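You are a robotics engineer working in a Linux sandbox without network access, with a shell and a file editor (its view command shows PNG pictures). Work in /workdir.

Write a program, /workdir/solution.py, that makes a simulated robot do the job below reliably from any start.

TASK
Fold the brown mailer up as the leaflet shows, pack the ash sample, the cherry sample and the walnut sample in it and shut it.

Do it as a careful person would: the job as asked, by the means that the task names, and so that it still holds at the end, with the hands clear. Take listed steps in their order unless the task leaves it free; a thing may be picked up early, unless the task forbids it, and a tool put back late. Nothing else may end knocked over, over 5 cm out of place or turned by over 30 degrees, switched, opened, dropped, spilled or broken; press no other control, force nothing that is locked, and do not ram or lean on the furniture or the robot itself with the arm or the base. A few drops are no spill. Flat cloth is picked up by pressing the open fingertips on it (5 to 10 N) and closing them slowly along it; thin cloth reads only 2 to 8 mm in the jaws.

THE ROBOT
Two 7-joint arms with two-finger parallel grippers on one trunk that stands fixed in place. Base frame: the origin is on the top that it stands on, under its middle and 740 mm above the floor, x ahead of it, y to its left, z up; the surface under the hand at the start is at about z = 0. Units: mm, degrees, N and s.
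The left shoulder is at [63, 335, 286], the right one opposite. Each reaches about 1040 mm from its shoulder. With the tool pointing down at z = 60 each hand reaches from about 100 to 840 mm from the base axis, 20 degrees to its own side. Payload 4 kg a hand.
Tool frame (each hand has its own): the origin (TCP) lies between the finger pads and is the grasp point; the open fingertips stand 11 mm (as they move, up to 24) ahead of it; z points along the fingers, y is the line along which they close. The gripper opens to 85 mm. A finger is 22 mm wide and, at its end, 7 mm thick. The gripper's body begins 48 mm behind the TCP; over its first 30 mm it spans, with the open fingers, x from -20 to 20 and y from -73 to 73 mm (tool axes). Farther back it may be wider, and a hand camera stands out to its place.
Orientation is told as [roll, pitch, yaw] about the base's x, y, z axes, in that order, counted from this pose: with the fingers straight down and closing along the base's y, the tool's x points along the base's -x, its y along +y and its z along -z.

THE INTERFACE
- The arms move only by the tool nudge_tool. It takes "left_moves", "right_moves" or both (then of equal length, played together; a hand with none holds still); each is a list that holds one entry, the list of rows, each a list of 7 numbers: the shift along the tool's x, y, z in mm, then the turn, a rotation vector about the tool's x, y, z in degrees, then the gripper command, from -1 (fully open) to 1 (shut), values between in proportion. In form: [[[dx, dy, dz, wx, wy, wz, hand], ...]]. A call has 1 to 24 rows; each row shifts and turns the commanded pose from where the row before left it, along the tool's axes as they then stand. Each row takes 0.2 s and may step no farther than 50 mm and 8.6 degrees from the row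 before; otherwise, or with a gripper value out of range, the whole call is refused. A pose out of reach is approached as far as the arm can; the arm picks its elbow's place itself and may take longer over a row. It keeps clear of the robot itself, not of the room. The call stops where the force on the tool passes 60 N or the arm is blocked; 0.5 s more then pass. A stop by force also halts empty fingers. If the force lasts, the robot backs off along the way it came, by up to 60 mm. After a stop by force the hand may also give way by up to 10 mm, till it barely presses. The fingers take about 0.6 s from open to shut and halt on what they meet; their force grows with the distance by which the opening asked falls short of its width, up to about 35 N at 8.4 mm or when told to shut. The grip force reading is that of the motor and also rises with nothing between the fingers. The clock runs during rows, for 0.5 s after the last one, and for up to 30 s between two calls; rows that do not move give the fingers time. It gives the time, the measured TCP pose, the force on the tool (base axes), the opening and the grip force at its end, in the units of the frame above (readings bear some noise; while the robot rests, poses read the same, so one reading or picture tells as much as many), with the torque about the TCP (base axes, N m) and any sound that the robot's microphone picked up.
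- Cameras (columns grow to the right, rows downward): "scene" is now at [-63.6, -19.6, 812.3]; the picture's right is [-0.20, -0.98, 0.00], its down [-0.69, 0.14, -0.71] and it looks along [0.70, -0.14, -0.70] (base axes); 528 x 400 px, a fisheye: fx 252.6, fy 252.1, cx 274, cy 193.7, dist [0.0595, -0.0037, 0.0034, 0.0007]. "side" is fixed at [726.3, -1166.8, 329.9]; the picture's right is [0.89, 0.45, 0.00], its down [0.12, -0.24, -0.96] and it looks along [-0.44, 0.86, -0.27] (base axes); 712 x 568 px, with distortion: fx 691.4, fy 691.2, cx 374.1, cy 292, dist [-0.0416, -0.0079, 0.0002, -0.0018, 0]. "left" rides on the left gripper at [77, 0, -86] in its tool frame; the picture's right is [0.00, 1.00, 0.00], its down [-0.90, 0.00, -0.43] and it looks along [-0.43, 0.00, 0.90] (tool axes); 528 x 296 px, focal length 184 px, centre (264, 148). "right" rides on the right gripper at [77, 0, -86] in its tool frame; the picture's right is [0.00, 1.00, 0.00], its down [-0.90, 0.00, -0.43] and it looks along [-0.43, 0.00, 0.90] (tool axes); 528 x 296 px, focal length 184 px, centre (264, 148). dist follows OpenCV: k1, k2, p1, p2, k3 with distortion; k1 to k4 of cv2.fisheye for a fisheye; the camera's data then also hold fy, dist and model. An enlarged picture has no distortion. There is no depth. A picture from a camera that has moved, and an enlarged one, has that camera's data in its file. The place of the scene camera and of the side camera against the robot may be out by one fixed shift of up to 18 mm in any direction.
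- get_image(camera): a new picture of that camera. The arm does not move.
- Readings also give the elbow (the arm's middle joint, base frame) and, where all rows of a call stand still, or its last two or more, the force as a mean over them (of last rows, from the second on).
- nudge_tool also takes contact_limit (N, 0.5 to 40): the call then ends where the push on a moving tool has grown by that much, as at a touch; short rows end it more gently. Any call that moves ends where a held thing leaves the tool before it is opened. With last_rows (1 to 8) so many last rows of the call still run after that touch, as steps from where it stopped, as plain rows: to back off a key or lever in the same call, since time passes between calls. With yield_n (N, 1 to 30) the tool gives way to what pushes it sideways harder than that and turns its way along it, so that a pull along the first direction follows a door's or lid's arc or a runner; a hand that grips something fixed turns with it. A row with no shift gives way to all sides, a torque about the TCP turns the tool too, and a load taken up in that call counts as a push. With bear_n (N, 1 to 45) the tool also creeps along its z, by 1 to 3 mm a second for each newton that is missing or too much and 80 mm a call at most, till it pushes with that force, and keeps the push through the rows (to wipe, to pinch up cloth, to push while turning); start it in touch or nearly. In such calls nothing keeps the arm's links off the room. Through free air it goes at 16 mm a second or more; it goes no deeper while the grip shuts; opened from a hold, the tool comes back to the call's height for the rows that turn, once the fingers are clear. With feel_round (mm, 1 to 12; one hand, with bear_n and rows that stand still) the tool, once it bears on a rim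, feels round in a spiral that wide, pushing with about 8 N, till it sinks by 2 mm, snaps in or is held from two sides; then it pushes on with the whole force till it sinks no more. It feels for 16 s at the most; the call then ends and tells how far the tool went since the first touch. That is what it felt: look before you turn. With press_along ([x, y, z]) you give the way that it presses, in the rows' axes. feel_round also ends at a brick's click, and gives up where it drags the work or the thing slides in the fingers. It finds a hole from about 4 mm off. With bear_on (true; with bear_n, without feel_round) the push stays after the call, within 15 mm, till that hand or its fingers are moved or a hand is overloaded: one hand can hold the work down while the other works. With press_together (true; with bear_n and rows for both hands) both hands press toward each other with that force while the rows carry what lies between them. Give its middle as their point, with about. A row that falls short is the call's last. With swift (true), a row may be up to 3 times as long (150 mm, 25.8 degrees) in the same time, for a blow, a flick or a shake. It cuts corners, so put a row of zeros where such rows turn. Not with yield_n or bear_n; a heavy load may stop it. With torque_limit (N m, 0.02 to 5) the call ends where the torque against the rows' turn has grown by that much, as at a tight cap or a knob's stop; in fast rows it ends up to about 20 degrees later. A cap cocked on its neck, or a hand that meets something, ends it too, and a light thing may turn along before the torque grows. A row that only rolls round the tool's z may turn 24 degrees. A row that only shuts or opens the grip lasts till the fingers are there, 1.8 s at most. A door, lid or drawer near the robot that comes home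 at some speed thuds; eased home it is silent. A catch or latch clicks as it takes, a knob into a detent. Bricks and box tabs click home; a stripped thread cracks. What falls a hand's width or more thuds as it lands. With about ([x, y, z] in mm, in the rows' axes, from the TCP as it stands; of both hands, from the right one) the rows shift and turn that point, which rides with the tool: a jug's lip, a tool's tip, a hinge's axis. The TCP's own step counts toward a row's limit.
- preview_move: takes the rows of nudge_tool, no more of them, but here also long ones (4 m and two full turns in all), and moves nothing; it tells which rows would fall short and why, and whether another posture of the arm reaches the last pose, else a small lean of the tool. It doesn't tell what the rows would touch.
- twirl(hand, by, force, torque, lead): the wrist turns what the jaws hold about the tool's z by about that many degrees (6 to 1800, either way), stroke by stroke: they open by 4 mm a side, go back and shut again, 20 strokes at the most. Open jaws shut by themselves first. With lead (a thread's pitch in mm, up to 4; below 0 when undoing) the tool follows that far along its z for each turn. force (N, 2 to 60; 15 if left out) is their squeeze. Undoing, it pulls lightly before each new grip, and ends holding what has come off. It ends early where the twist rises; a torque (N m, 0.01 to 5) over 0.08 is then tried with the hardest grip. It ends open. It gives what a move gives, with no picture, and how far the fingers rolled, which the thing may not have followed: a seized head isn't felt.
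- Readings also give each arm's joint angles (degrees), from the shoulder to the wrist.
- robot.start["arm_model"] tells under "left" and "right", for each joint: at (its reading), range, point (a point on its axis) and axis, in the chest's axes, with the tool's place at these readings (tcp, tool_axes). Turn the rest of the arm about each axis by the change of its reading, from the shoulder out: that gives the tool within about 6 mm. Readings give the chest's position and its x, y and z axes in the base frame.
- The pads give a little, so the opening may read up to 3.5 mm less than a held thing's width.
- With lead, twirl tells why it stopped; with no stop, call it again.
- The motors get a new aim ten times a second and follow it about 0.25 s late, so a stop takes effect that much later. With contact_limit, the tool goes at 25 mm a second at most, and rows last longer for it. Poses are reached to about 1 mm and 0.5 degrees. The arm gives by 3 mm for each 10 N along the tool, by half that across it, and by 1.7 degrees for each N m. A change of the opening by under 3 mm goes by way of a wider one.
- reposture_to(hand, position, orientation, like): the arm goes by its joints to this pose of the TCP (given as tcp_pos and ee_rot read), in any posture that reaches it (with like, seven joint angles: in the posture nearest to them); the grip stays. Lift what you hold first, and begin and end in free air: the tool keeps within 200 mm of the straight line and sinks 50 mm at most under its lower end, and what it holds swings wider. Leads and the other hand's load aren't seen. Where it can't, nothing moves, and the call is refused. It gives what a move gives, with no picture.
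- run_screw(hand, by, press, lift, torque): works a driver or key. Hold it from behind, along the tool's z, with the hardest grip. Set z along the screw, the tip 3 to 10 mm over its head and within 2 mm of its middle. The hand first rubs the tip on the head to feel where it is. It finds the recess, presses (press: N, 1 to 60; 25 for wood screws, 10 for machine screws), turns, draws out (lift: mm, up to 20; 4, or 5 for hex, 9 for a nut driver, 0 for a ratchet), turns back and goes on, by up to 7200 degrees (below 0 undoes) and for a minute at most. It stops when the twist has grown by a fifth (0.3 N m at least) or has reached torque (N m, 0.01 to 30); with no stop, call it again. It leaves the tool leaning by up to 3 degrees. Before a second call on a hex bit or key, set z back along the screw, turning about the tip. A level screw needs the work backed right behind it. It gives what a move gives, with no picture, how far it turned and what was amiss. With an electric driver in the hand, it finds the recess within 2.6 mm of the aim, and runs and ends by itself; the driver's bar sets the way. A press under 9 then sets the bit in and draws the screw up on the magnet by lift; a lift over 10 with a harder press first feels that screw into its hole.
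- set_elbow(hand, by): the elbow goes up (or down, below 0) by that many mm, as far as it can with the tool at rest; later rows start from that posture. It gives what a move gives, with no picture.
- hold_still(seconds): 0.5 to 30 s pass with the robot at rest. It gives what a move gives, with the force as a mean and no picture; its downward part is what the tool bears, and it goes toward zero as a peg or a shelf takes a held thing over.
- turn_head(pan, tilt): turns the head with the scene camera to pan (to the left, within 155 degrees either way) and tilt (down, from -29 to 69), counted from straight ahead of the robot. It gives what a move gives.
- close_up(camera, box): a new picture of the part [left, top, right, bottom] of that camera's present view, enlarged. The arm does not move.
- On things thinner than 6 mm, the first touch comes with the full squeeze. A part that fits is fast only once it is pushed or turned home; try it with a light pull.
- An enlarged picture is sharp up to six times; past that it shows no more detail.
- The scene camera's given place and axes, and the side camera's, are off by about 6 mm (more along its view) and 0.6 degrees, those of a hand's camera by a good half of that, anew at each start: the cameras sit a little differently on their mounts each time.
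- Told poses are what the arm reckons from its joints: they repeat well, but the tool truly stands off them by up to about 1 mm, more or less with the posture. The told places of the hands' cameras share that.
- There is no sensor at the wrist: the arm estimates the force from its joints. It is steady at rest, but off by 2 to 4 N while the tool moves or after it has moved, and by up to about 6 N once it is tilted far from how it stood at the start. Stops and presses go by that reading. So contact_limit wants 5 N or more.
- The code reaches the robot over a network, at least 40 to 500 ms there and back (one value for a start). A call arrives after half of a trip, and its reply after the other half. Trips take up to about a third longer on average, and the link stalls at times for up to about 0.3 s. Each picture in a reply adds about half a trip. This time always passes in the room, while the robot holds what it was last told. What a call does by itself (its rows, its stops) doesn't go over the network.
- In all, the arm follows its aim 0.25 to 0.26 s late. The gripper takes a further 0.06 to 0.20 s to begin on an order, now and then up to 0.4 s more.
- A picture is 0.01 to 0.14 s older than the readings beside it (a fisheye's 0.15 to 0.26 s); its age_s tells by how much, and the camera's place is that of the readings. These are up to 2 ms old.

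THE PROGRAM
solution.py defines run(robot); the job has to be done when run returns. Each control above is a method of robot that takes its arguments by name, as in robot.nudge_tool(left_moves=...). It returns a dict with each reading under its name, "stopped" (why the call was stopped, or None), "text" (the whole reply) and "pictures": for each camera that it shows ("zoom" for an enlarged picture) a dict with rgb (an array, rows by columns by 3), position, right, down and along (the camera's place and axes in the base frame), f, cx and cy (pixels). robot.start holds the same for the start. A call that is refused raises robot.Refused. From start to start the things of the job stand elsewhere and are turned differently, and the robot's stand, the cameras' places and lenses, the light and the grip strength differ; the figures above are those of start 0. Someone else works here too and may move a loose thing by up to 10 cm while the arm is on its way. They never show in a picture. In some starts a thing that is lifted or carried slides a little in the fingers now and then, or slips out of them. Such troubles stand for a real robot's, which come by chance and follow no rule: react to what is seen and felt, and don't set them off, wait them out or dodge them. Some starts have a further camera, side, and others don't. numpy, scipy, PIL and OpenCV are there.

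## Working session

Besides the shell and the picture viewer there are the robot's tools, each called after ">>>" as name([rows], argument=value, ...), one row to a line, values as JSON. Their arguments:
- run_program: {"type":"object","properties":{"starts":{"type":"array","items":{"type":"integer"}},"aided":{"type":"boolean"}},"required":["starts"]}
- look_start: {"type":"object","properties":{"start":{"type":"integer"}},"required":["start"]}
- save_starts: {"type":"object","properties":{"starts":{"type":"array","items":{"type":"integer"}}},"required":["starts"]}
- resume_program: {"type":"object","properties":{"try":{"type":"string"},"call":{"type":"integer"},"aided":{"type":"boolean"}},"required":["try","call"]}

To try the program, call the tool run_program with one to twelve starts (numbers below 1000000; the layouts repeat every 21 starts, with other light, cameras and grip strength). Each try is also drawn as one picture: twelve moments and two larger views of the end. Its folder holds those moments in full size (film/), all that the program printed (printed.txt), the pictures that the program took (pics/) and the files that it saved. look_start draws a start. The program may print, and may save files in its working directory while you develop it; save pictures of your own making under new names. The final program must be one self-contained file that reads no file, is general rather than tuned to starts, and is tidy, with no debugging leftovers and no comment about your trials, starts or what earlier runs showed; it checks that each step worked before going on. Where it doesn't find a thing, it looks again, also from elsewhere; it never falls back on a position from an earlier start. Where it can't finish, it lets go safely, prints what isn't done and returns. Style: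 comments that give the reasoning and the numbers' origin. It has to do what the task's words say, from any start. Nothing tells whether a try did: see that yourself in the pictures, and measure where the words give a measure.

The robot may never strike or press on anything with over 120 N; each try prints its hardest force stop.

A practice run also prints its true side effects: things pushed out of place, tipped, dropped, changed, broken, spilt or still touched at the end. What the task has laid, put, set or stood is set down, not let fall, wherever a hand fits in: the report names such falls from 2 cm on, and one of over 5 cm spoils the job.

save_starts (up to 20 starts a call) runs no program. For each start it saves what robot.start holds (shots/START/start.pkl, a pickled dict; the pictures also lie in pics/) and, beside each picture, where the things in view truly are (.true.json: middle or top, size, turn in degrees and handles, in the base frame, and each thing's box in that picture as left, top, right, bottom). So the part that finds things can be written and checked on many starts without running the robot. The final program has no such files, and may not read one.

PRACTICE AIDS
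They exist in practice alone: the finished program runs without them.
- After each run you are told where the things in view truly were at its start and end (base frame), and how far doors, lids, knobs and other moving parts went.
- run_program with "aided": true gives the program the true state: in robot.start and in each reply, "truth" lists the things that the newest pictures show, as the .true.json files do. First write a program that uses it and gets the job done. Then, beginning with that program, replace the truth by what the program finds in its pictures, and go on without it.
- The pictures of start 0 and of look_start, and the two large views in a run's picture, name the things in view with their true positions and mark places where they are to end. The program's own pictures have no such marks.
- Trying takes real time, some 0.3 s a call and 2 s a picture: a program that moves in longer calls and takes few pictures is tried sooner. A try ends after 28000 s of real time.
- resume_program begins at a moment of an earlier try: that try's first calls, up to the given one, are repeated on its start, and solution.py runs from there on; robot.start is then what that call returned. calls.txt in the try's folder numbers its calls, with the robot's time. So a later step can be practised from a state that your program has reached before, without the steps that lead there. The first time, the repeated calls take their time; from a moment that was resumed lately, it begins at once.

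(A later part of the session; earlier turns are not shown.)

```bash
cd /workdir && wc -l dev/*.py && cat dev/k_job.py
```

```text
    83 dev/a_geom.py
   158 dev/b_arm.py
    26 dev/c_blank.py
    97 dev/coll.py
   131 dev/d_steer.py
    36 dev/e1.py
    14 dev/e10.py
    12 dev/e11.py
    25 dev/e12.py
    14 dev/e13.py
    21 dev/e14.py
    21 dev/e15.py
    67 dev/e16.py
    17 dev/e17.py
     9 dev/e18.py
    10 dev/e19.py
    29 dev/e2.py
    26 dev/e20.py
    22 dev/e21.py
    47 dev/e22.py
    23 dev/e24.py
    26 dev/e25.py
     7 dev/e26.py
    19 dev/e3.py
    20 dev/e4.py
    24 dev/e5.py
    13 dev/e6.py
    16 dev/e7.py
    10 dev/e8.py
    18 dev/e9.py
   104 dev/f_prim.py
   184 dev/g_fold.py
    39 dev/h_model.py
   209 dev/i_shut.py
   416 dev/j_see.py
   396 dev/k_job.py
    33 dev/kin0.py
   120 dev/lib0.py
    24 dev/ov.py
    27 dev/p1.py
    43 dev/p2.py
    13 dev/p3.py
    18 dev/p4.py
    51 dev/p5.py
    64 dev/p6.py
     4 dev/pre.py
    57 dev/prim0.py
    31 dev/replay.py
    31 dev/t1.py
     9 dev/t2.py
    34 dev/t3.py
    20 dev/t4.py
    41 dev/util.py
    53 dev/y_stub.py
    74 dev/z_dev.py
  3136 total


# ---------------------------------------------------------------- looking about

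# Places and camera headings from which the right hand overlooks the table. Seeing the blank from
# all three, turned by 80 degrees and 25 cm apart, fixes the cameras to within a millimetre.
VANTAGES = ((st(0, 600) + 320 * UP, -30), (st(-60, 640) + 330 * UP, -110), (st(-20, 820) + 300 * UP, -45))


def rise(rig, hands=HANDS):
    rig.move({h: [(rig.aim[h][0] + max(300 - rig.aim[h][0][2], 0) * UP, rig.aim[h][1], 85)] for h in hands})


def overlook(rig):
    rise(rig)
    for hand, p in (("right", VANTAGES[0][0]), ("left", st(100, 280) + 320 * UP)):
        rig.posture(hand, p, tool(toward(CAMERA_SIDE)))


def visit(rig, vantage):
    rig.to("right", vantage[0], tool(toward(vantage[1])))


def survey(rig, eyes):
    """The first round: the blank, the cameras, the table and the samples."""
    overlook(rig)
    views = []
    for vantage in VANTAGES:
        visit(rig, vantage)
        eyes.blank(eyes.B)
        views += eyes.view("right")
    eyes.table = survey_table(views + eyes.view("left"))
    for name in WOODS:
        find_sample(rig, eyes, name)


def find_blank(rig, eyes, guess):
    if eyes.blank(guess):
        return
    overlook(rig)
    for vantage in VANTAGES:
        visit(rig, vantage)
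        if eyes.blank():
            return overlook(rig)
    raise Trouble("the mailer is nowhere to be seen")


def find_sample(rig, eyes, name):
    rise(rig, ["right"])
    for vantage in VANTAGES[::-1]:
        visit(rig, vantage)
        if eyes.seek(name):
            return
    raise Trouble("the %s sample is nowhere to be seen" % name)


def look(rig, eyes, guess=None, changed=None):
    """The mailer's frame. If it is not made out, the free hands draw back for another look."""
    if not eyes.mailer(guess, changed):
        poses = {h: rig.aim[h] for h in HANDS if h not in rig.busy}
        for hand, (p, R) in poses.items():
            rig.to(hand, p - 60 * R[:, 2])
        if not eyes.mailer(guess, changed):
            raise Trouble("the mailer cannot be made out")
        for hand, (p, R) in poses.items():
            rig.to(hand, p)
    return eyes.B


# ---------------------------------------------------------------- the samples

SAMPLE_RIM = densely(SAMPLE, 12)


def take(rig, eyes, name, depth):
    """Picks a sample off the table, with the fingertips `depth` below its top. Someone may move
    it at any time, so it is looked at from 150 above and once more from 35."""
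    height, facing = 150, lengthwise(eyes.samples[name])
    for _ in range(14):
        S = eyes.samples[name]
        facing = lengthwise(S) if height > 35 else lengthwise(S, facing)
        p, R = gripping(S(0, 0, 16 - depth), facing)
        rig.move({"right": [(p + height * UP, R, 85)]})
        seen = eyes.sample(name, 130 if height > 35 else 40)
        if not seen:
            if height > 35:
                find_sample(rig, eyes, name)
            height = 150
        elif np.linalg.norm(seen.c - S.c) > 15 or abs(seen.V @ facing) > sin(10):
            continue
        elif height > 35:
            height = 35
        elif grasp(rig, *gripping(seen(0, 0, 16 - depth), lengthwise(seen, facing))):
            return
        else:
            rig.to("right", p + 35 * UP)
    raise Trouble("the %s sample could not be picked up" % name)


def gap(frame, half, points):
    """Distance from a rectangle on the table to the nearest of the points."""
    return np.linalg.norm(np.maximum(abs(frame.local(points)[:, :2]) - half, 0), axis=1).min()


def in_the_work(S):
    """Whether a sample lies where the mailer or the hands come down to the table at the stations."""
    rim = S.out(SAMPLE_RIM)
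    return (rim @ ALONG < np.interp(rim @ BACK, (-175, -155, -35, -15), (610, 650, 660, 770))).any()


def parking_plan(samples, swept, table):
    """{name: place} for the samples that are in the way."""
    def crowded(A, B):    # 14 by 50: the open fingers
        return min(gap(P, half, Q.out(SAMPLE_RIM)) for P, Q in ((A, B), (B, A)) for half in ((55, 34), (14, 50))) == 0

    spots = [Frame(st(back, along), yaw) for back in range(-230, 170, 10)
             for along in np.arange(table.end - 36, 630, -10) for yaw in (-45, 45)]
    spots = [S for S in spots if not in_the_work(Frame(S.c - 4 * ALONG + 4 * BACK, S.yaw))    # 4: to spare
             and np.linalg.norm((S.c - SHOULDER["right"])[:2]) < 680 and (S.out(SAMPLE) @ BACK).min() > table.front + 17]
    dear = np.array([15 * max(25 - gap(S, (45, 24), swept), 0) + 3 * max(S.c @ ALONG + 80 - table.end, 0) for S in spots])
    for pull in (0, 10):    # the nearest places, or, on a short table, packed into its front corner
        places, plan = dict(samples), {}
        for name in sorted(samples, key=lambda n: samples[n].c @ (BACK - ALONG)):
            if in_the_work(samples[name]) or gap(samples[name], (45, 24), swept) < 18:
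                cost = dear + [np.linalg.norm(S.c - samples[name].c) + pull * S.c @ (BACK - ALONG) for S in spots]
                plan[name] = next((spots[i] for i in cost.argsort()
                                   if not any(crowded(spots[i], places[n]) for n in places if n != name)), None)
                places[name] = plan[name] or samples[name]
        if all(plan.values()):
            return {name: spot for name, spot in plan.items() if np.linalg.norm(spot.c - samples[name].c) > 6
                    or abs(spot.V @ samples[name].U) > sin(8)}
    raise Trouble("there is no room to lay the samples aside")


def lay_aside(rig, eyes, name, spot):
    take(rig, eyes, name, 11)
    try:
        rig.by("right", 26 * UP, step=25)    # just over the other samples
        if not put_down(rig, spot.c, lengthwise(spot), 11, 26):
            raise Trouble("there is something where the %s sample was to lie" % name)
    except Slip:
        spot = Frame(rig.pose("right")[0], spot.yaw)
    rig.move({"right": [(rig.aim["right"][0] + 30 * UP, rig.aim["right"][1], 61), (rig.aim["right"][0] + 140 * UP, rig.aim["right"][1], 85)]})
    eyes.samples[name] = spot
    if not eyes.sample(name, 100):
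        find_sample(rig, eyes, name)


def clear_the_way(rig, eyes):
    """Lays aside the samples that the blank would sweep or the work would cover."""
    outline = densely(np.c_[OUTLINE, np.zeros(len(OUTLINE))], 30)
    swept = np.vstack([pose.out(outline) for _, poses in Route(eyes.table.leaflet).strokes(eyes.B) for pose in poses])
    for _ in range(7):
        plan = parking_plan(eyes.samples, swept, eyes.table)
        if not plan:
            return
        lay_aside(rig, eyes, *next(iter(plan.items())))


def lies_well(B, S):
    """Whether a sample in the box leaves room for the wings beside it and the tuck before it."""
    u, v, _ = B.local(S.out(SAMPLE)).T
    return abs(u).max() < 88 and v.min() > -51


def pack(rig, eyes, name, u, depth):
    """Lays a sample in the box, with its length from front to back and its middle at u.
    The open hand fits between the walls only within 26 of the middle; from there it pushes."""
    side, within = np.sign(u), None
    for _ in range(5):
        B = eyes.B
        beside, R = B(-240, 0), tool(toward(-10))
        try:
            if within is None:
                rig.to("right", beside + 170 * UP, R)
                take(rig, eyes, name, depth)
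                rig.by("right", 30 * UP, step=25)    # carried low as far as the box
                rig.move({"right": [(beside + 57 * UP, R), (beside + 135 * UP, R)]}, step=30)
            else:    # it fell in, or lies badly: it is picked up again
                p, R = gripping(within(0, 0, 19 - depth), lengthwise(within, -B.V))
                rig.move({"right": [(p + 110 * UP, R, 61)]})
                if not grasp(rig, p, R):
                    raise Slip()
                rig.to("right", p + 105 * UP, step=25)
            p, R = gripping(B(side * 26, 5, 19 - depth), -B.V)
            rig.move({"right": [(p + 105 * UP, R)]}, step=30)
            B = look(rig, eyes)
            if not put_down(rig, B(side * 26, 5, 3), -B.V, depth, 105):
                rig.to("right", beside + 135 * UP, tool(toward(-10)), step=30)    # it has slid in the fingers
                put_down(rig, eyes.samples[name].c, lengthwise(eyes.samples[name]), depth, 105)
                raise Slip()
            if u:
                push_aside(rig, B, side, 26, abs(u))
            placed = True
        except Slip:
            placed = False
        p, R = rig.aim["right"]
        rig.move({"right": [(p + max(150 - p[2], 0) * UP, R)] + [(beside + 170 * UP, tool(toward(-10)))] * int(B.local(p)[0] < -240)
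                  + [(B(0, 0, 170), tool(-B.V), 85)]})
        B = look(rig, eyes)
        within = eyes.contents().get(name)
        if within and (placed and lies_well(B, within) or abs(B.local(within.c)[0]) > 36):
            return
    raise Trouble("the %s sample could not be packed" % name)


# ---------------------------------------------------------------- the job

# The mailer is slid from one place to the next, for each step to be in reach of both hands.
SIDE_STATION = Frame(st(19, 541), 119)
PACK_STATION = Frame(st(45, 480), 119)
WING_STATIONS = {-1: Frame(st(22, 557), 119), 1: Frame(st(-35, 535), 42)}
LID_STATION = Frame(st(30, 620), 90)


def near(B, goal, mm, degrees):
    return np.linalg.norm(B.c - goal.c) < mm and abs(wrap(B.yaw - goal.yaw)) < degrees


def steer(rig, eyes):
    """Brings the flat blank to its station, one stroke at a time."""
    route = Route(eyes.table.leaflet, [S.c for S in eyes.samples.values()])
    for _ in range(12):
        if near(eyes.B, STATION, 12, 4):
            overlook(rig)
            find_blank(rig, eyes, eyes.B)
            if near(eyes.B, STATION, 15, 5):
                return
        cage, poses = route.strokes(eyes.B)[0]
        stroke(rig, cage, poses)
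        find_blank(rig, eyes, poses[-1])
    raise Trouble("the blank could not be steered into place")


def fold(rig, eyes, step, result, least):
    """Does a step till the first panel of `result`, the angles that it leaves once the card has
    sprung back, is seen to stand at `least` degrees or more."""
    panel = next(iter(result))
    for _ in range(3):
        look(rig, eyes, step(eyes.B), result)
        if eyes.angles[panel] >= least:
            return eyes.B
    raise Trouble("the %s would not fold" % (panel if isinstance(panel, str) else panel[0]))


def shift(rig, eyes, hand, side, goal):
    """Slides the box to the goal by a side wall, which that hand then still holds."""
    for _ in range(3):
        if hand not in rig.busy:
            take_wall(rig, hand, look(rig, eyes), side)
        if 5 < rig.width(hand) < 14:    # the double wall reads 9.3
            slide(rig, hand, look(rig, eyes), goal)
            if near(look(rig, eyes, goal), goal, 15, 6):
                return eyes.B
        leave_wall(rig, hand)
    raise Trouble("the box could not be slid along")


def raise_walls(rig, eyes):
    def front(B):
        if not near(B, STATION, 25, 8):
            overlook(rig)
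            steer(rig, eyes)
            B = eyes.B
        rig.move({"right": [(B(-75, 120, 110), tool(-B.U), 0)]})
        front_wall(rig, B)

    fold(rig, eyes, front, {"front": 85, ("front ear", 1): -7, ("front ear", -1): -7}, 68)
    fold(rig, eyes, lambda B: back_wall(rig, B), {"back": 83, "lid": -39, "tuck": 24, ("back ear", 1): -26, ("back ear", -1): -26}, 68)


def close_side(rig, eyes, hand, side):
    """Ears in, the side wall up, over and down, and its tabs into the slots; the other hand holds the base."""
    look(rig, eyes)
    for end, wall in ((1, "back"), (-1, "front")):
        # An ear that is bent in pulls its wall out by 5 degrees, unless the other side holds it.
        result = {(wall + " ear", side): 90, wall: eyes.angles[wall] - 5 * (side < 0)}
        B = fold(rig, eyes, lambda B: ear(rig, hand, B, side, end), result, 60)
    if side > 0:    # the left hand comes round to the pose for prying
        rig.to(hand, B(240, -10, 110), tool(-B.V, B.U, 6))
    B = fold(rig, eyes, lambda B: side_wall(rig, hand, B, side), {("outer", side): 90, ("top", side): 10, ("inner", side): 127}, 70)
    lock_side(rig, hand, B, side)
    eyes.angles.update({("outer", side): 90, ("top", side): 85, ("inner", side): 95, "front": 84.5, "back": 84.5})
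    rig.grip(hand, 0)
    lift_off(rig, HANDS[hand == "left"], 110)


def close_sides(rig, eyes):
    B = eyes.B
    hold_down(rig, "left", B(65, -5, 3), tool(-B.V, -B.V, 8), 22)
    rig.to("right", B(-260, 200, 80))
    close_side(rig, eyes, "right", -1)
    rig.to("left", B(150, -110, 200), tool(-B.V))
    shift(rig, eyes, "right", -1, SIDE_STATION)
    leave_wall(rig, "right")

    B = look(rig, eyes)
    rig.to("right", B(-70, 0, 135), tool(-B.U))
    hold_down(rig, "right", B(-55, 0, 3), tool(-B.U), 95)
    rig.posture("left", B(230, 40, 130), tool(B.U, B.U, 40))
    close_side(rig, eyes, "left", 1)
    rig.to("right", B(-170, 0, 200), tool(-B.V))
    B = shift(rig, eyes, "left", 1, PACK_STATION)
    leave_wall(rig, "left")
    rig.to("left", B(230, -40, 170), tool(-B.V))
    look(rig, eyes)


def pack_all(rig, eyes):
    # The middle one comes last. It is held higher up, so that the fingers stay clear of the others.
    for name, u, depth in (("ash", 54, 11), ("cherry", -54, 11), ("walnut", 0, 8)):
        pack(rig, eyes, name, u, depth)
    missing = set(WOODS) - set(eyes.contents())
    if missing:
        print("Not clearly seen in the box any more:", ", ".join(sorted(missing)))


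def lid_angle(eyes):
    return eyes.angles["back"] + eyes.angles["lid"]


def bend_wing(rig, eyes, hand, side, lid, share):
    look(rig, eyes)
    fold(rig, eyes, lambda B: start_wing(rig, hand, B, side, lid_angle(eyes)), {("wing", side): 51, "lid": lid}, 33)
    return fold(rig, eyes, lambda B: wing(rig, hand, B, side, lid_angle(eyes), share), {("wing", side): 90, "lid": -8}, 78)


def bend_wings(rig, eyes):
    B = eyes.B
    rig.move({"right": [(B(-240, 0, 170), tool(toward(-10))), (WING_STATIONS[-1](-200, 100, 280), tool(-B.U, B.V, 20))]})
    rig.to("left", B(130, -60, 170))
    shift(rig, eyes, "left", 1, WING_STATIONS[-1])
    B = bend_wing(rig, eyes, "right", -1, -38, 0)
    leave_wall(rig, "left")
    rig.to("left", B(200, -40, 200), tool(-B.V))
    rig.to("right", B(-190, -40, 170), tool(-B.V))
    B = shift(rig, eyes, "right", -1, WING_STATIONS[1])
    rig.posture("left", B(160, 130, 290), tool(B.U, B.U + B.V, 20), 10)
    bend_wing(rig, eyes, "left", 1, -15, 1)


def shut(rig, eyes):
    B = shift(rig, eyes, "right", -1, LID_STATION)
    leave_wall(rig, "right")
    rig.move({"right": [(B(-130, -60, 330), tool(-B.V)), (B(-60, 30, 340), tool(-B.U))]})
    rig.posture("left", B(200, -18, 180), tool(-B.V, B.U, 35), 10)
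    anchor(rig, "left", look(rig, eyes), 1)
    look(rig, eyes)
    fold(rig, eyes, lambda B: bend_tuck(rig, "right", B, lid_angle(eyes), eyes.angles["tuck"]), {"tuck": 53, "lid": -20}, 42)
    B = fold(rig, eyes, lambda B: shut_lid(rig, "right", B, lid_angle(eyes)), {"lid": 95, "tuck": 84}, 86)
    lift_off(rig, "left", 120, unit(UP + B.U))
    rig.call("hold_still", seconds=5)
    look(rig, eyes)
    if eyes.angles["lid"] < 86:
        raise Trouble("the lid has sprung open again")


def bring_into_place(rig, eyes):
    survey(rig, eyes)
    if eyes.B is None:
        find_blank(rig, eyes, None)
    clear_the_way(rig, eyes)
    overlook(rig)
    find_blank(rig, eyes, eyes.B)
    steer(rig, eyes)


STAGES = (("bringing the blank into place", bring_into_place), ("raising the front and back walls", raise_walls),
          ("closing the sides", close_sides), ("packing the samples", pack_all),
          ("bending the lid's wings", bend_wings), ("shutting the lid", shut))


def let_go(rig):
    """Sets down what is carried, opens the fingers a little and draws both hands back."""
    for hand in HANDS:
        try:
            p, R = rig.aim[hand] = rig.pose(hand)
            if hand == "right" and rig.carrying:
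                rig.to(hand, p * [1, 1, 0] + 22 * UP, step=20, contact_limit=8)
                rig.carrying = False
            rig.grip(hand, min(max(rig.width(hand), 0) + 12, 85))
            rig.by(hand, -70 * R[:, 2], step=15)
            rig.by(hand, max(260 - rig.aim[hand][0][2], 0) * UP, step=25)
        except (Trouble, rig.robot.Refused) as trouble:
            print("While letting go:", trouble)


def do(rig, eyes):
    for done, (_, stage) in enumerate(STAGES):
        try:
            stage(rig, eyes)
        except (Trouble, rig.robot.Refused) as trouble:
            print(traceback.format_exc()[-1200:]) #dev
            print("Stopped: %s. Not done: %s." % (trouble, "; ".join(what for what, _ in STAGES[done:])))
            return let_go(rig)
    print("The mailer is folded, packed and shut.")
```

```bash
cd /workdir && cat dev/a_geom.py dev/b_arm.py dev/c_blank.py dev/h_model.py
```

```text
import math
import re

import numpy as np
import cv2
from scipy.linalg import block_diag
from scipy.spatial.transform import Rotation

# ---------------------------------------------------------------- geometry

HANDS = ("left", "right")
UP = np.array([0., 0., 1.])
FINGERS_DOWN = np.diag([-1., 1., -1.])    # the tool's axes at [0, 0, 0]


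def vec(*a):
    return np.array(a, float)


def unit(v):
    return np.asarray(v, float) / (np.linalg.norm(v) + 1e-12)


def cos(deg):
    return np.cos(np.radians(deg))


def sin(deg):
    return np.sin(np.radians(deg))


def wrap(deg):
    return (deg + 180) % 360 - 180


def heading(v):
    return np.degrees(np.arctan2(v[1], v[0]))


def toward(deg):
    return vec(cos(deg), sin(deg), 0)


def turn(axis, deg):
    return Rotation.from_rotvec(unit(axis) * np.radians(deg)).as_matrix()


def angle_between(R0, R1):
    return np.degrees(Rotation.from_matrix(R0.T @ R1).magnitude())


def tool(camera_side, lean_to=UP, lean=0):
    """Fingers down, camera toward `camera_side`; then the wrist is leant toward `lean_to`."""
    x = unit(camera_side)
    R = np.column_stack([x, np.cross(-UP, x), -UP])
    return turn(np.cross(UP, lean_to), lean) @ R if lean else R


class Frame:
    """A place and a heading on the table."""

    def __init__(self, centre, yaw):
        self.c, self.yaw, self.M = vec(centre[0], centre[1], 0), float(wrap(yaw)), turn(UP, yaw)
        self.U, self.V = self.M.T[:2]

    def __call__(self, u, v, z=0):
        return self.c + self.M @ vec(u, v, z)

    def out(self, points):
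        return self.c + np.asarray(points, float) @ self.M.T

    def local(self, points):
        return (np.asarray(points, float) - self.c) @ self.M


# The table runs obliquely past the robot: these point to its back and along it to the right.
BACK, ALONG = toward(45), toward(-45)


def st(back, along):
    return back * BACK + along * ALONG


# ---------------------------------------------------------------- the arms

# Shoulder, link lengths and joint senses are read off robot.start["arm_model"].
SHOULDER = {"left": vec(60, 330, 286), "right": vec(60, -330, 286)}
SENSE = {"left": vec(-1, 1, 1, 1, 1, 1, 1), "right": vec(1, 1, -1, 1, -1, 1, -1)}
RANGE = np.array([[-175, 175], [-126, 126], [-175, 175], [2, 145], [-175, 175], [-117, 117], [-175, 175]])
UPPER_ARM, FOREARM, WRIST_TO_TCP = 420.8, 314.4, 309.5
TIP = 23.8    # the shut fingertips stand this far ahead of the TCP


def arm_points(hand, p, R, swivel=0):
    """Shoulder, elbow and wrist for a tool pose (swivel 0: elbow at its highest), or None."""
    S, W = SHOULDER[hand], p - WRIST_TO_TCP * R[:, 2]
    d = np.linalg.norm(W - S)
    if not 245 < d < UPPER_ARM + FOREARM - 1:    # 245: the elbow's limit of 145 degrees
        return None
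    n = (W - S) / d
    along = (UPPER_ARM ** 2 - FOREARM ** 2 + d * d) / (2 * d)
    return S, S + along * n + np.sqrt(UPPER_ARM ** 2 - along ** 2) * (turn(n, swivel) @ unit(UP - n * n[2])), W


def joints(hand, p, R, swivel=0, flip=False):
    """Joint angles for a tool pose, or None where it is out of reach."""
    points = arm_points(hand, p, R, swivel)
    if points is None:
        return None
    S, E, W = points
    q, M = [], np.eye(3)
    for link, flipped in ((E - S, False), (W - E, False), (R[:, 2], flip)):
        d = M.T @ unit(link)
        roll, bend = heading(d), np.degrees(np.arccos(np.clip(d[2], -1, 1)))
        q += [roll + 180, -bend] if flipped else [roll, bend]
        M = M @ turn(UP, q[-2]) @ turn([0, 1, 0], q[-1])
    return wrap(vec(*q, heading(-M.T @ R[:, 0])) * SENSE[hand])


def spare(q):
    """Degrees left to the nearest joint limit."""
    return -99. if q is None else float(np.minimum(q - RANGE[:, 0], RANGE[:, 1] - q).min())


class Trouble(Exception):
    """A step did not come out as it should."""


class Slip(Trouble):
    """The sample has left the fingers."""


class Rig:
    """Moves the hands through poses given in the base frame, and checks that they got there."""

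    def __init__(self, robot):
        self.robot, self.now, self.heard, self.carrying = robot, robot.start, 0, False
        self.busy = set()    # the hands that hold or touch the mailer between two steps
        self.aim = {h: self.pose(h) for h in HANDS}    # rows count from the commanded pose
        self.opening = {h: float(np.clip(self.width(h), 0, 85)) for h in HANDS}

    def pose(self, hand):
        R = Rotation.from_euler("xyz", self.now[hand + "_ee_rot"], degrees=True).as_matrix()
        return vec(*self.now[hand + "_tcp_pos"]), R @ FINGERS_DOWN

    def force(self, hand):
        return vec(*self.now[hand + "_wrist_force"])

    def width(self, hand):
        return self.now[hand + "_gripper_width"]

    def call(self, control, **arguments):
        reply = getattr(self.robot, control)(**arguments)
        if "left_tcp_pos" in reply:
            self.now = reply
        self.heard += reply["text"].count("click")
        return reply

    def rows(self, ways, step, swing):
        """Rows for one or both hands. A way is a list of (position, axes[, opening])."""
        rows, stage = {h: [] for h in ways}, []
        state = {h: (*self.aim[h], self.opening[h]) for h in ways}
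        for i in range(max(map(len, ways.values()))):
            goals, count = {}, 1
            for h, way in ways.items():
                p, R, *w = way[min(i, len(way) - 1)]
                goals[h] = (p, R, w[0] if w else state[h][2])
                count = max(count, np.linalg.norm(p - state[h][0]) / step, angle_between(state[h][1], R) / swing)
            count = int(np.ceil(count - 1e-6))
            stage += [i] * count
            for h, (p, R, w) in goals.items():
                p0, axes, w0 = state[h]
                spin = Rotation.from_matrix(axes.T @ R).as_rotvec() / count
                for k in range(1, count + 1):
                    grip = np.clip(1 - (w0 + (w - w0) * k / count) / 42.5, -1, 1)
                    rows[h].append([float(x) for x in (*axes.T @ (p - p0) / count, *np.degrees(spin), grip)])
                    axes = axes @ Rotation.from_rotvec(spin).as_matrix()
                state[h] = (p, R, w)
        return rows, stage, state

    def move(self, ways, step=40, swing=8, rest=0, **options):
        """Plays the ways together. Returns True where a contact_limit ended the move."""
        rows, stage, goal = self.rows(ways, step, swing)
        for h in rows:
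            rows[h] += [[0.] * 6 + rows[h][-1][6:]] * rest
        for first in range(0, len(next(iter(rows.values()))), 24):
            reply = self.call("nudge_tool", **{h + "_moves": [r[first:first + 24]] for h, r in rows.items()}, **options)
            short = "out of reach" in reply["text"]
            lost = "left the tool" in (reply["stopped"] or "")
            if self.carrying and (lost or self.width("right") < 40):
                self.aim.update((h, self.pose(h)) for h in ways)
                self.carrying = False
                raise Slip("a sample slipped out of the fingers")
            if lost:
                # Card that gives way between the fingers is taken for a slip: go on from there.
                row = first + int(re.search(r"row (\d+)", reply["stopped"])[1])
                for h in ways:
                    self.aim[h], self.opening[h] = self.pose(h), 42.5 * (1 - rows[h][row - 1][6])
                done = stage[min(row, len(stage)) - 1]
                return self.move({h: way[min(done, len(way) - 1):] for h, way in ways.items()}, step, swing, rest, **options)
            if reply["stopped"] or short:
                for h in ways:
                    p = self.pose(h)[0]
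                    if "as far along" in (reply["stopped"] or "") and len(ways[h]) == 1:
                        line = unit(goal[h][0] - self.aim[h][0])    # the aim stays on the rows' line
                        self.aim[h] = (self.aim[h][0] + line * ((p - self.aim[h][0]) @ line), goal[h][1])
                    else:
                        self.aim[h] = self.pose(h)
                    self.opening[h] = goal[h][2]
                if "contact_limit" in options and not short:
                    return True
                raise Trouble("the %s hand stopped short: %s" % (" and ".join(ways), reply["stopped"] or "out of reach"))
        for h in ways:
            self.aim[h], self.opening[h] = goal[h][:2], goal[h][2]
        return False

    def to(self, hand, p, R=None, opening=None, **options):
        R = self.aim[hand][1] if R is None else R
        return self.move({hand: [(p, R, self.opening[hand] if opening is None else opening)]}, **options)

    def by(self, hand, shift, **options):
        return self.to(hand, self.aim[hand][0] + shift, **options)

    def grip(self, hand, opening):
        self.to(hand, self.aim[hand][0], opening=opening)

    def posture(self, hand, p, R, swivel=0, flips=(False, True)):
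        """Goes by the joints, into the posture with the elbow up and the forearm least twisted."""
        like = max((joints(hand, p, R, swivel, flip) for flip in flips),
                   key=lambda q: -999 if q is None else min(spare(q), 25) - abs(q[4]) / 10)
        if like is None:
            raise Trouble("a pose of the %s hand is out of reach" % hand)
        self.call("reposture_to", hand=hand, position=p.tolist(), like=like.tolist(),
                  orientation=Rotation.from_matrix(R @ FINGERS_DOWN).as_euler("xyz", degrees=True).tolist())
        there = self.pose(hand)
        if np.linalg.norm(there[0] - p) > 5 or angle_between(there[1], R) > 3:
            self.aim[hand] = there
            raise Trouble("the %s arm did not reach its posture" % hand)
        self.aim[hand] = (p, R)


# ---------------------------------------------------------------- the mailer

# The mailer's own frame: u along its base, v toward the lid, origin under the base's middle.
# All measures were taken from enlarged pictures of the blank. The card is 3 thick.
HALF_OUTLINE = vec((0, -129.5), (101, -129.5), (133, -125), (157, -112), (157, -62), (173, -62), (179, -59),
                   (245, -55), (245, 55), (179, 59), (173, 62), (157, 62), (157, 112), (133, 125), (101, 127.5),
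                   (101, 134), (110, 137), (125, 149), (140, 167), (152, 185), (152, 223), (93, 244.5),
                   (89, 251), (89, 295), (84, 306), (72, 311.5))
OUTLINE = np.vstack([HALF_OUTLINE, HALF_OUTLINE[:0:-1] * [-1, 1]])

# Where it is folded: both hands reach all of it, and the lid's wings clear the right arm's foot.
STATION = Frame(st(30, 440), 150)
MAST = vec(-5, 0, 0)


def densely(outline, gap):
    ends = zip(outline, np.roll(outline, -1, 0))
    return np.vstack([np.linspace(a, b, int(np.linalg.norm(b - a) / gap) + 1, endpoint=False) for a, b in ends])


def off_segment(P, A, B):
    """Distance of the points P from the segments A-B."""
    k = np.clip(((P - A) * (B - A)).sum(-1) / ((B - A) ** 2).sum(-1), 0, 1)
    return np.linalg.norm(P - A - k[..., None] * (B - A), axis=-1)


def panels():
    """{name: (parent, a point on its crease, the crease's axis, outline)}, all as they lie in the blank."""
    def band(half, near, far):
        return [(-half, near), (half, near), (half, far), (-half, far)]

    X, Y = vec(1, 0, 0), vec(0, 1, 0)
    tree = {"base": (None, (0, 0), X, band(103, -61.5, 61.5)),
            "front": ("base", (0, -61.5), -X, band(100, -61.5, -129.5)),
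            "back": ("base", (0, 61.5), X, band(100, 61.5, 130.8)),
            "lid": ("back", (0, 130.8), X, band(91.3, 130.8, 250.4)),
            "tuck": ("lid", (0, 250.4), X, [(-89, 250.4), (89, 250.4), (89, 295), (84, 306), (72, 311.5),
                                            (-72, 311.5), (-84, 306), (-89, 295)])}
    ear = vec((100, 63.5), (153, 63.5), (157, 67), (157, 112), (133, 125), (100, 127.5))
    for side in (1, -1):
        for name, parent, outline in (
                ("front ear", "front", ear * [1, -1]), ("back ear", "back", ear),
                ("wing", "lid", [(91.3, 132), (110, 137), (125, 149), (140, 167), (152, 185), (152, 223), (91.3, 245)]),
                ("outer", "base", [(103, -62), (172.2, -62), (172.2, 62), (103, 62)]),
                ("top", ("outer", side), [(172.2, -62), (179.4, -59), (179.4, 59), (172.2, 62)]),
                ("inner", ("top", side), [(179.4, -59), (245, -55), (245, 55), (179.4, 59)])):
            outline = np.multiply(outline, [side, 1])
            tree[name, side] = (parent, outline[0], -side * Y, outline)
    return {name: (parent, vec(*point, 1.5), axis, np.array([(*p, 1.5) for p in outline]))
            for name, (parent, point, axis, outline) in tree.items()}


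PANELS = panels()


def folded(frame, angles):
    """{name: (R, t)} that take each panel from the blank to its place in the room."""
    places = {None: (frame.M, frame.c)}
    for name, (parent, point, axis, _) in PANELS.items():
        (R, t), bend = places[parent], turn(axis, angles.get(name, 0))
        places[name] = (R @ bend, t + R @ (point - bend @ point))
    del places[None]
    return places
```

```bash
cd /workdir && cat dev/d_steer.py dev/f_prim.py dev/g_fold.py
```

```text
# ---------------------------------------------------------------- steering the flat blank

# A fingertip grips the card no better than the table does, so the blank cannot be dragged by
# pressing on it. Two fingertips in opposite notches of its outline hold it captive without any
# force. Each notch: its corner, and the headings in which its two edges face.
NOTCHES = {"front": ((157, -62), (0, -90)), "back": ((157, 62), (0, 90)),
           "wing": ((98.5, 127.7), (85, -51)), "tuck": ((91, 245), (0, 70))}
OPPOSITE = [("back", "front"), ("tuck", "front"), ("wing", "front"), ("wing", "wing"), ("tuck", "wing")]
CAGES = sorted({pair[::order] for a, b in OPPOSITE for side in (1, -1) for order in (1, -1)
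                for pair in [((a, side), (b, -side))]})
PIVOT = vec(0, 53, 0)    # middle of the smallest circle round the blank


def notch(name, side, out=0, tip_heading=None):
    """Where the middle of the shut tips (22 by 13) stands in a notch, or `out` mm before that."""
    corner, faces = NOTCHES[name]
    normals = np.array([toward(a)[:2] * [side, 1] for a in faces])
    if tip_heading is None:
        clear = [12, 12]
    else:
        clear = 1 + 11 * abs(normals @ toward(tip_heading)[:2]) + 6.5 * abs(normals @ toward(tip_heading + 90)[:2])
    return vec(*(np.multiply(corner, [side, 1]) + np.linalg.solve(normals, clear) + out * unit(normals.sum(0))), 0)


def needed_lean(hand, P):
    """Degrees by which the wrist must lean toward its shoulder (below 0: away) to put the tips at P."""
    d = np.linalg.norm((P - SHOULDER[hand])[..., :2], axis=-1)
    return np.degrees(np.arcsin(np.clip((d - np.clip(d, 275, 705)) / (WRIST_TO_TCP + TIP), -1, 1)))


def tips_at(P, R):
    """The pose that puts the middle of the shut fingertips over P and their lowest corner at its height."""
    lowest = min((R @ vec(x, y, TIP))[2] for x in (-10, 10) for y in (-6, 6))
    return P - vec(*(R[:2, 2] * TIP), lowest), R, 0


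def reaching(hand, P, camera_side):
    """Shut fingertips at P, as upright as the arm's reach allows."""
    return tips_at(P, tool(camera_side, unit((SHOULDER[hand] - P) * [1, 1, 0]), needed_lean(hand, P)))


class Route:
    """Cost to the station from every pose on a grid (back, along, yaw), for every cage."""
    STEP, SWING, NEW_CAGE = 15., 7.5, 12.

    def __init__(self, leaflet_foot, samples=()):
        goal = STATION.out(PIVOT)
        self.axes = [goal @ BACK + self.STEP * np.arange(-13, 4), goal @ ALONG + self.STEP * np.arange(-9, 12),
                     STATION.yaw + np.arange(0, 360, self.SWING)]
        back, along, yaw = np.meshgrid(*self.axes, indexing="ij")
        pivots = back[..., None] * BACK + along[..., None] * ALONG
        c, s = cos(yaw)[..., None], sin(yaw)[..., None]

        def placed(point):
            u, v = point[0] - PIVOT[0], point[1] - PIVOT[1]
            return pivots + c * vec(u, v, 0) + s * vec(-v, u, 0)

        def gap(P, Q):
            return np.linalg.norm((P - Q)[..., :2], axis=-1)

        # Tight poses and leaning hands are dear but not barred, so that any start can be left.
        room = np.min([np.min([leaflet_foot - P @ BACK, gap(P, MAST) - 60] + [gap(P, S) - 45 for S in samples], axis=0)
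                       for P in map(placed, densely(OUTLINE, 40))], axis=0)
        foot = {h: SHOULDER[h] * [1, 1, 0] for h in HANDS}
        tolls = []
        for cage in CAGES:
            L, R = (placed(notch(*n, out=10)) for n in cage)
            lean = np.maximum(needed_lean("left", L), -needed_lean("right", R))
            free = ((lean < 16) & (gap(R, foot["right"]) < 700) & (gap(L, MAST) > 170)
                    & (np.maximum(L @ BACK, R @ BACK) < leaflet_foot - 55)
                    # 165: a hand with its camera beside the other arm's links
                    & (off_segment(L, foot["right"], R) > 165) & (off_segment(R, foot["left"], L) > 200)
                    & (off_segment(foot["right"], foot["left"], L) > 165))
            tolls.append(np.where(free, 1 + lean / 6 + np.where(room > 15, 0, 25 - room), np.inf))
        self.toll = np.array(tolls, np.float32)
        self.moves = [m for m in np.ndindex(3, 3, 3) if m != (1, 1, 1)]
        self.cost, before = np.full(self.toll.shape, np.inf, np.float32), None
        self.cost[:, 13, 9, 0] = np.where(np.isfinite(self.toll[:, 13, 9, 0]), 0, np.inf)
        while not np.array_equal(self.cost, before):
            before = self.cost
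            cost = np.minimum(before, self.onward().min(0))
            self.cost = np.where(np.isfinite(self.toll), np.minimum(cost, cost.min(0) + self.NEW_CAGE), np.inf)

    def onward(self):
        """The cost by way of each neighbouring pose."""
        wide = np.pad(self.cost, [(0, 0), (1, 1), (1, 1), (0, 0)], constant_values=np.inf)
        wide, n = np.pad(wide, [(0, 0)] * 3 + [(1, 1)], "wrap"), self.cost.shape
        return np.array([wide[:, i:i + n[1], j:j + n[2], k:k + n[3]] + math.hypot(i - 1, j - 1, k - 1) * self.toll
                         for i, j, k in self.moves])

    def frame(self, cell):
        back, along, yaw = (axis[i] for axis, i in zip(self.axes, cell))
        return Frame(st(back, along) - turn(UP, yaw) @ PIVOT, yaw)

    def strokes(self, blank):
        """[(cage, poses)] that take the blank to the station."""
        P = blank.out(PIVOT)
        back, along, yaw = np.meshgrid(*self.axes, indexing="ij")
        off = np.sqrt(((back - P @ BACK) ** 2 + (along - P @ ALONG) ** 2) / self.STEP ** 2
                      + (wrap(yaw - blank.yaw) / self.SWING) ** 2)
        entry = np.where(off < 1.5, self.cost.min(0) + 3 * off, np.inf)    # by way of a grid pose close by
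        if not np.isfinite(entry.min()):
            raise Trouble("the mailer lies where the hands cannot steer it")
        cell = np.unravel_index(entry.argmin(), entry.shape)
        onward, strokes = self.onward(), []
        while not strokes or self.cost[(slice(None), *cell)].min() > 0:
            cage, poses = self.cost[(slice(None), *cell)].argmin(), [self.frame(cell)]
            while 0 < self.cost[(cage, *cell)] > onward[(slice(None), cage, *cell)].min() - 1e-3:
                i, j, k = self.moves[onward[(slice(None), cage, *cell)].argmin()]
                cell = (cell[0] + i - 1, cell[1] + j - 1, (cell[2] + k - 1) % len(self.axes[2]))
                poses.append(self.frame(cell))
            strokes.append((CAGES[cage], poses if strokes else [blank] + poses))
        return strokes


CAMERA_SIDE = -30    # heading of both hand cameras while steering: away from shoulders and leaflet


def stroke(rig, cage, poses):
    """Closes the cage round the blank, takes it through the poses and opens the cage again."""
    def ways(steps):
        return {h: [reaching(h, blank.out(notch(*n, out, CAMERA_SIDE - blank.yaw)) + z * UP, toward(CAMERA_SIDE))
                    for blank, out, z in steps] for h, n in zip(HANDS, cage)}

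    # The tips' corners are rounded, so they must graze the table to meet the card squarely.
    rig.move(ways([(poses[0], 22, 70), (poses[0], 22, 8)]))
    rig.move(ways([(poses[0], 22, -.2), (poses[0], 0, -.2)]), step=8)
    rig.move(ways([(blank, 0, -.2) for blank in poses[1:]]), step=22)
    rig.move(ways([(poses[-1], 8, 1), (poses[-1], 8, 70)]))


# ---------------------------------------------------------------- folding: the single moves

# Corners of the two shut fingertips, from the middle of their end face (tool axes).
TIP_CORNERS = np.array([(a * x, b * y, z) for x, y, z in ((9, 6.5, 0), (11, 6.5, -3), (8, 12.6, -7))
                        for a in (1, -1) for b in (1, -1)])


def ahead(opening):
    """How far the tips stand ahead of the TCP: they swing on 57 mm links (11 open, 23.8 shut)."""
    return np.sqrt(57.15 ** 2 - (opening / 2 - 6.2) ** 2) - 33


def pad_at(P, out, camera_side, lean, opening):
    """The pose that puts the end of the outer finger's pad at P; the fingers part along `out`."""
    R = tool(camera_side, out, lean)
    return P - R @ vec(0, np.sign(R[:, 1] @ out) * opening / 2, ahead(opening)), R, opening


class Crease:
    """A point on a crease, the way its panel lies when flat, and the way it rises."""

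    def __init__(self, point, flat, rise=UP):
        self.point, self.flat, self.rise = point, flat, rise

    def way(self, angle):
        return self.flat * cos(angle) + self.rise * sin(angle)

    def push(self, angle, radius, R):
        """The pose in which the shut tips touch the panel's outer face."""
        normal = self.way(angle + 90)
        tip = self.point + radius * self.way(angle) - (1.5 + (TIP_CORNERS @ R.T @ normal).max()) * normal
        return tip - TIP * R[:, 2], R, 0

    def angle(self, p, R):
        """The panel's angle while the shut tips push it."""
        angles = np.arange(0, 180, .25)
        gaps = [abs((self.push(a, 0, R)[0] - p) @ self.way(a + 90)) for a in angles]
        return angles[np.argmin(gaps)]


def hold_down(rig, hand, P, R, over, force=30):
    """Presses the shut tips on the card at P, coming down from `over` mm above."""
    if hand in rig.busy:
        lift_off(rig, hand, 25)
    p = tips_at(P, R)[0]
    rig.move({hand: [(p + over * UP, R, 0), (p + 12 * UP, R)]})
    rig.to(hand, p - 2 * UP, step=6)
    rig.call("nudge_tool", **{hand + "_moves": [[[0, 0, 0, 0, 0, 0, 1]] * 4]},
             bear_n=force, bear_on=True, press_along=(R.T @ -UP).tolist())
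    rig.busy.add(hand)


def lift_off(rig, hand, height, way=UP):
    rig.by(hand, 25 * way)
    rig.aim[hand] = rig.pose(hand)    # the press had shifted the aim
    rig.by(hand, (height - 25) * way)
    rig.busy.discard(hand)


def pry(rig, hand, crease, length, camera_side, angle, squeeze=10):
    """Lifts a flat panel by friction on its cut edge; no fingertip can get under it.
    It takes 5 N on the edge, that is 4.5 mm of the arm's give; 7 mm leaves a margin."""
    def at(r, z):    # leant by 6 degrees, the inner finger clears the card
        return pad_at(crease.point * [1, 1, 0] + crease.flat * r + z * UP, crease.flat, camera_side, 6, 50)

    def give(along):
        return (rig.pose(hand)[0] - rig.aim[hand][0]) @ along

    rig.move({hand: [at(length + 10, 45), at(length + 10, 6), at(length + 7, 2)]})
    r = length - squeeze
    rig.move({hand: [at(length + 5, -1.5), at(r, -1.5)]}, step=4)
    for _ in range(3):
        if give(crease.flat) > squeeze - 1.5:
            break
        r -= squeeze - give(crease.flat)
        rig.move({hand: [at(r, -1.5)]}, step=4)
    shift = r + squeeze - length
    rig.say(f'edge give {give(crease.flat):.1f} shift {shift:.1f}', [hand]) #dev
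    radius = lambda a: length - np.interp(a, (25, 60), (squeeze, 5))    # less squeeze as the pad comes to bear the panel
    rig.move({hand: [at(shift + radius(a) * cos(a), radius(a) * sin(a)) for a in np.arange(0, angle + 1, 5)]}, rest=5)
    rig.say(f'lifted give {give(crease.way(angle)):.1f}', [hand]) #dev
    top = (length + 4) * sin(angle)
    return at, top


def sweep(rig, hand, crease, radius, first, last, R, sink=0):
    """Pushes a panel round its crease and holds it there while the crease takes its set."""
    axes = R if callable(R) else lambda a: R

    def at(a):
        p, R, w = crease.push(a, radius, axes(min(a, last)))
        return p - sink * (a - first) / (last - first) * UP, R, w

    rig.move({hand: [at(a) for a in np.linspace(first, last, int((last - first) / 10) + 2)]}, step=20)
    aim = last
    for _ in range(3):    # the arm gives
        short = last - crease.angle(*rig.pose(hand))
        rig.say(f'short {short:.1f}', [hand]) #dev
        if short < 1.5 or aim > last + 15:
            break
        aim += short
        rig.move({hand: [at(aim)]})
    rig.call("hold_still", seconds=9)
    return at
# ---------------------------------------------------------------- folding: walls, ears and sides

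def scoop(rig, hand, crease, camera_side, start, radii, last, lean):
    """Raises a whole chain of panels with the open pad, from under its pried-up end."""
    def at(a, r, lean_now=None):
        return pad_at(crease.point + r * crease.way(a), crease.flat, camera_side,
                      lean - a / 4 if lean_now is None else lean_now, 50)

    def low(r, z):
        return pad_at(crease.point * [1, 1, 0] + r * crease.flat + z * UP, crease.flat, camera_side, lean, 50)

    rig.move({hand: [low(start + 15, 45), low(start + 10, 8)]})
    rig.move({hand: [low(radii[0], 8)] + [at(a, np.interp(a, (10, last), radii)) for a in np.linspace(10, last, 12)]},
             step=20, rest=5)
    return at


def front_wall(rig, B):
    U, V, hand = B.U, B.V, "left"
    lk = lambda t: rig.look(t, at=(0, 0, 60), half=200) #dev
    rig.expect(['front']) #dev
    hold_down(rig, "right", B(-75, 52, 3), tool(-U, V, 24), 70)
    rig.to(hand, B(120, -140, 100))
    at, top = pry(rig, hand, Crease(B(-70, -61.5, 1.5), -V), 68, -U, 80)
    rig.move({hand: [at(25, top), at(75, top + 10)]})
    crease, R = Crease(B(55, -61.5, 1.5), -V), tool(-U, -V, 15)
    rig.move({hand: [(B(55, -150, 105), R, 0), crease.push(20, 82, R)]})
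    sweep(rig, hand, crease, 52, 25, 146, R)
    lk('front') #dev
    rig.move({hand: [crease.push(a, 56, R) for a in range(135, 65, -13)] + [(B(55, -110, 130), R)]})
    lift_off(rig, "right", 100)
    lk('free') #dev


def back_wall(rig, B):
    U, V, hand = B.U, B.V, "right"
    lk = lambda t: rig.look(t, at=(0, 90, 100), half=260) #dev
    rig.expect(['back','lid','tuck',('wing',1),('wing',-1)],angles={'front':90,('front ear',1):-22,('front ear',-1):-22}) #dev
    rig.to(hand, B(-70, 290, 110))
    hold_down(rig, "left", B(-50, -20, 3), tool(-V, -V, 9), 110)
    at, top = pry(rig, hand, Crease(B(-55, 250.4, 1.5), V), 61, -U, 70, squeeze=7)
    rig.move({hand: [at(30, top), at(80, top)]})
    crease = Crease(B(-60, 61.5, 1.5), V)
    at = scoop(rig, hand, crease, -U, 250, (212, 200), 85, 45)

    def R(a):
        return tool(-U, V, 55 - max(a - 30, 0) / 12)

    rig.move({hand: [at(70, 215), at(55, 245), at(42, 285, 45), crease.push(22, 285, R(0)), crease.push(12, 200, R(0))]})
    rig.move({hand: [crease.push(18, 110, R(0)), crease.push(32, 62, R(0))]}, step=25)
    crease = Crease(B(-70, 61.5, 1.5), V)
    sweep(rig, hand, crease, 52, 42, 151, R)
    lk('back') #dev
    rig.move({hand: [crease.push(a, 55, R(a)) for a in range(135, 55, -13)] + [crease.push(15, 170, R(0))]})
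    rig.expect(angles={'back':84,'lid':-39,'tuck':26,('back ear',1):-31,('back ear',-1):-31}) #dev
    lk('free') #dev


def ear(rig, hand, B, side, end):
    out, inward = side * B.U, -end * B.V
    lk = lambda t: rig.look(t, at=(side * 110, 0, 60), half=190) #dev
    name = ("back ear" if end > 0 else "front ear", side); rig.expect([name]) #dev
    crease = Crease(B(side * 100, end * 62.3, 32), out, inward)

    def R(a):
        slant = np.interp(a, (50, 150), (5, 38 if end > 0 else 17))
        way = out * cos(slant) + inward * sin(slant)
        roll = 0 if end > 0 else np.interp(a, (20, 110), (0, 90))
        return tool(turn(UP, -side * roll) @ way, way, np.interp(a, (100, 150), (44, 36)))

    def fork(a, r):
        across = R(0)[:, 1] * np.sign(R(0)[:, 1] @ inward)
        return crease.point + r * crease.way(a) + (max(a, 0) / 7 - 15) * UP + 23 * across - ahead(50) * R(0)[:, 2], R(0), 50

    def outside(pose, far, up=0):
        return (pose[0] + far * out + up * UP, *pose[1:])

    rig.move({hand: [outside(fork(-47, 56), 75, 30), outside(fork(-47, 56), 40), fork(-47, 56)]})
    rig.move({hand: [fork(a, 46) for a in range(-30, 61, 15)]}, rest=5)
    rig.move({hand: [fork(35, 48), outside(fork(20, 48), 50), outside(crease.push(0, 48, R(0)), 45), crease.push(0, 48, R(0))]})
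    lk('behind') #dev
    at = sweep(rig, hand, crease, 44, 10, 154, R, sink=14)
    lk('ear') #dev
    rig.move({hand: [at(a) for a in range(140, 70, -13)] + [outside(at(75), 85, 20)]})
    rig.expect(angles={name: 90}) #dev
    lk('free') #dev


def on_side(raised, curled, reach):
    """(inward, up) of the point on the inner wall's outer face that lies `reach` from its crease,
    while the outer wall is `raised` and the two creases of the top are `curled` in all."""
    parts = ((69.2, raised), (7.2, raised + curled / 2), (reach, raised + curled), (1.5, raised + curled - 90))
    return vec(0, 1.5) + sum(length * vec(-cos(a), sin(a)) for length, a in parts)


def side_wall(rig, hand, B, side):
    out, camera_side = side * B.U, -B.V
    lk = lambda t: rig.look(t, at=(side * 110, 0, 60), half=170) #dev
    rig.expect([(n,side) for n in('outer','top','inner')]) #dev
    if hand in rig.busy:    # still astride the ears from a try before
        lift_off(rig, hand, 60)
    at, top = pry(rig, hand, Crease(B(side * 175.8, 0, 1.5), out), 69, camera_side, 72, squeeze=8)
    rig.move({hand: [at(32, top), at(90, top)]})
    lk('pried') #dev

    def outer(point, lean, opening=50):
        return pad_at(B(side * (103 - point[0]), 0, point[1]), out, camera_side, lean, opening)

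    def inner(point, lean, opening=50):
        return outer(point - opening * vec(cos(lean), sin(lean)), lean, opening)

    rig.move({hand: [outer((-165, 45), 30), outer((-150, 14), 34)]})
    curl = [outer(on_side(raised, 40 + .73 * raised, 31), 36 - raised / 4) for raised in np.linspace(10, 76, 9)]
    rig.move({hand: [outer((-112, 14), 36)] + curl}, step=20, rest=10)
    lk('scooped') #dev
    rig.move({hand: curl[:2:-1] + [outer((-85, 80), 20), outer((-85, 135), 20), inner((-115, 145), 25), inner((-100, 84), 38)]})
    lk('outside') #dev
    rig.move({hand: [inner(on_side(raised, raised + 10, 31), 42) for raised in range(25, 76, 10)]}, step=15)
    lk('up') #dev
    for way in ([(82, 92, 49), (90, 100, 46)], [(90, 115, 44), (90, 130, 43), (90, 145, 41)]):
        poses = []
        for raised, curled, height in way:
            low = vec(-1.5 - height * cos(raised), height)
            across = on_side(raised, curled, 31) - low
            poses.append(outer(low, heading(across), np.linalg.norm(across)))
        rig.move({hand: poses}, step=10, swing=5)
        lk(f'roll{curled}'); rig.say('roll', [hand]) #dev
    rig.busy.add(hand)
    rig.expect(angles={(n,side):90 for n in('outer','top','inner')}) #dev


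def lock_side(rig, hand, B, side):
    def lk(t): rig.say(t+' g%.0f'%rig.now[hand+'_gripper_force'],[hand]); rig.look(t,at=(side*90,0,60),half=150) #dev
    rig.expect([(n,side) for n in('outer','top','inner','front ear','back ear')]) #dev
    heard = rig.heard

    def astride(z, inner, outer=104.5, lean=28, v=-22):
        R = tool(-B.V, B.V, lean)
        return B(side * (inner + outer) / 2, v, z + 11 * sin(lean)) - ahead(outer - inner) * R[:, 2], R, outer - inner

    def bear(z, shift, inner, outer, force, drag):
        before = rig.heard
        for _ in range(8):
            F = rig.force(hand)
            if rig.heard > before or F[2] > force - 2.5 or np.linalg.norm(rig.pose(hand)[0] - rig.aim[hand][0]) > 30:
                break
            z -= min((force - F[2]) / 2.5, 6)
            shift += np.clip((side * F @ B.U - drag) / 4, -3, 3)
            rig.move({hand: [astride(z, inner + shift, outer + shift)]}, step=3, rest=2)
            lk('bear z%.0f s%.0f' % (z, shift)) #dev
        return z, shift

    rig.move({hand: [astride(42, 68.5, lean=6, v=-3), astride(36, 63.5), astride(16, 62.5)]}, step=6, swing=4)
    rig.move({hand: [astride(15, 68), astride(14, 80), astride(13, 90), astride(12, 101, 101), astride(6, 101, 101)]}, step=2, rest=3)
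    lk('pinch') #dev
    for attempt, opening in enumerate((0, 0, 7, 0, 8.5, 0)):
        if attempt % 2 == 0 and rig.heard == heard:
            rig.move({hand: [astride(4, 88, 102), astride(3, 76), astride(2, 71, 99)]}, step=2, rest=2)
            z, shift = bear(2, 0, 71, 99, 33, 12)
            rig.call("hold_still", seconds=2)
            lk('set') #dev
        if rig.heard > heard:
            break
        rig.move({hand: [astride(10, 91, 107)] + [astride(10, 99 - opening / 2, 99 + opening / 2)] * 4}, step=4, rest=2)
        lk('air') #dev
        z, shift = bear(8, 0, 99 - opening / 2, 99 + opening / 2, min(45 + 3 * attempt, 53), 0)
    rig.move({hand: [astride(z, 90 + shift, 106 + shift)]}, rest=4)
    lk('opened') #dev
    bear(z, shift, 90, 106, 46, 4)
    rig.call("hold_still", seconds=6)
    lk('seated') #dev
    rig.move({hand: [astride(14, 89.5), astride(30, 91, 106, 15, 0)]}, step=5, swing=4)
    lk('eased') #dev
    if rig.heard == heard:
        raise Trouble("the tabs of a side wall did not click home")


def slide(rig, hand, B, goal):
    """Slides the box to the goal by what the hand has hold of."""
    p, R = rig.aim[hand]
    frames = [Frame(B.c + k * (goal.c - B.c), B.yaw + k * wrap(goal.yaw - B.yaw)) for k in np.linspace(0, 1, 7)[1:]]
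    rig.expect(list(PANELS)) #dev
    rig.move({hand: [(F.out(B.local(p)) + UP, F.M @ B.M.T @ R) for F in frames]}, step=16, swing=4)
    rig.expect(box=goal); rig.expect() #dev
```

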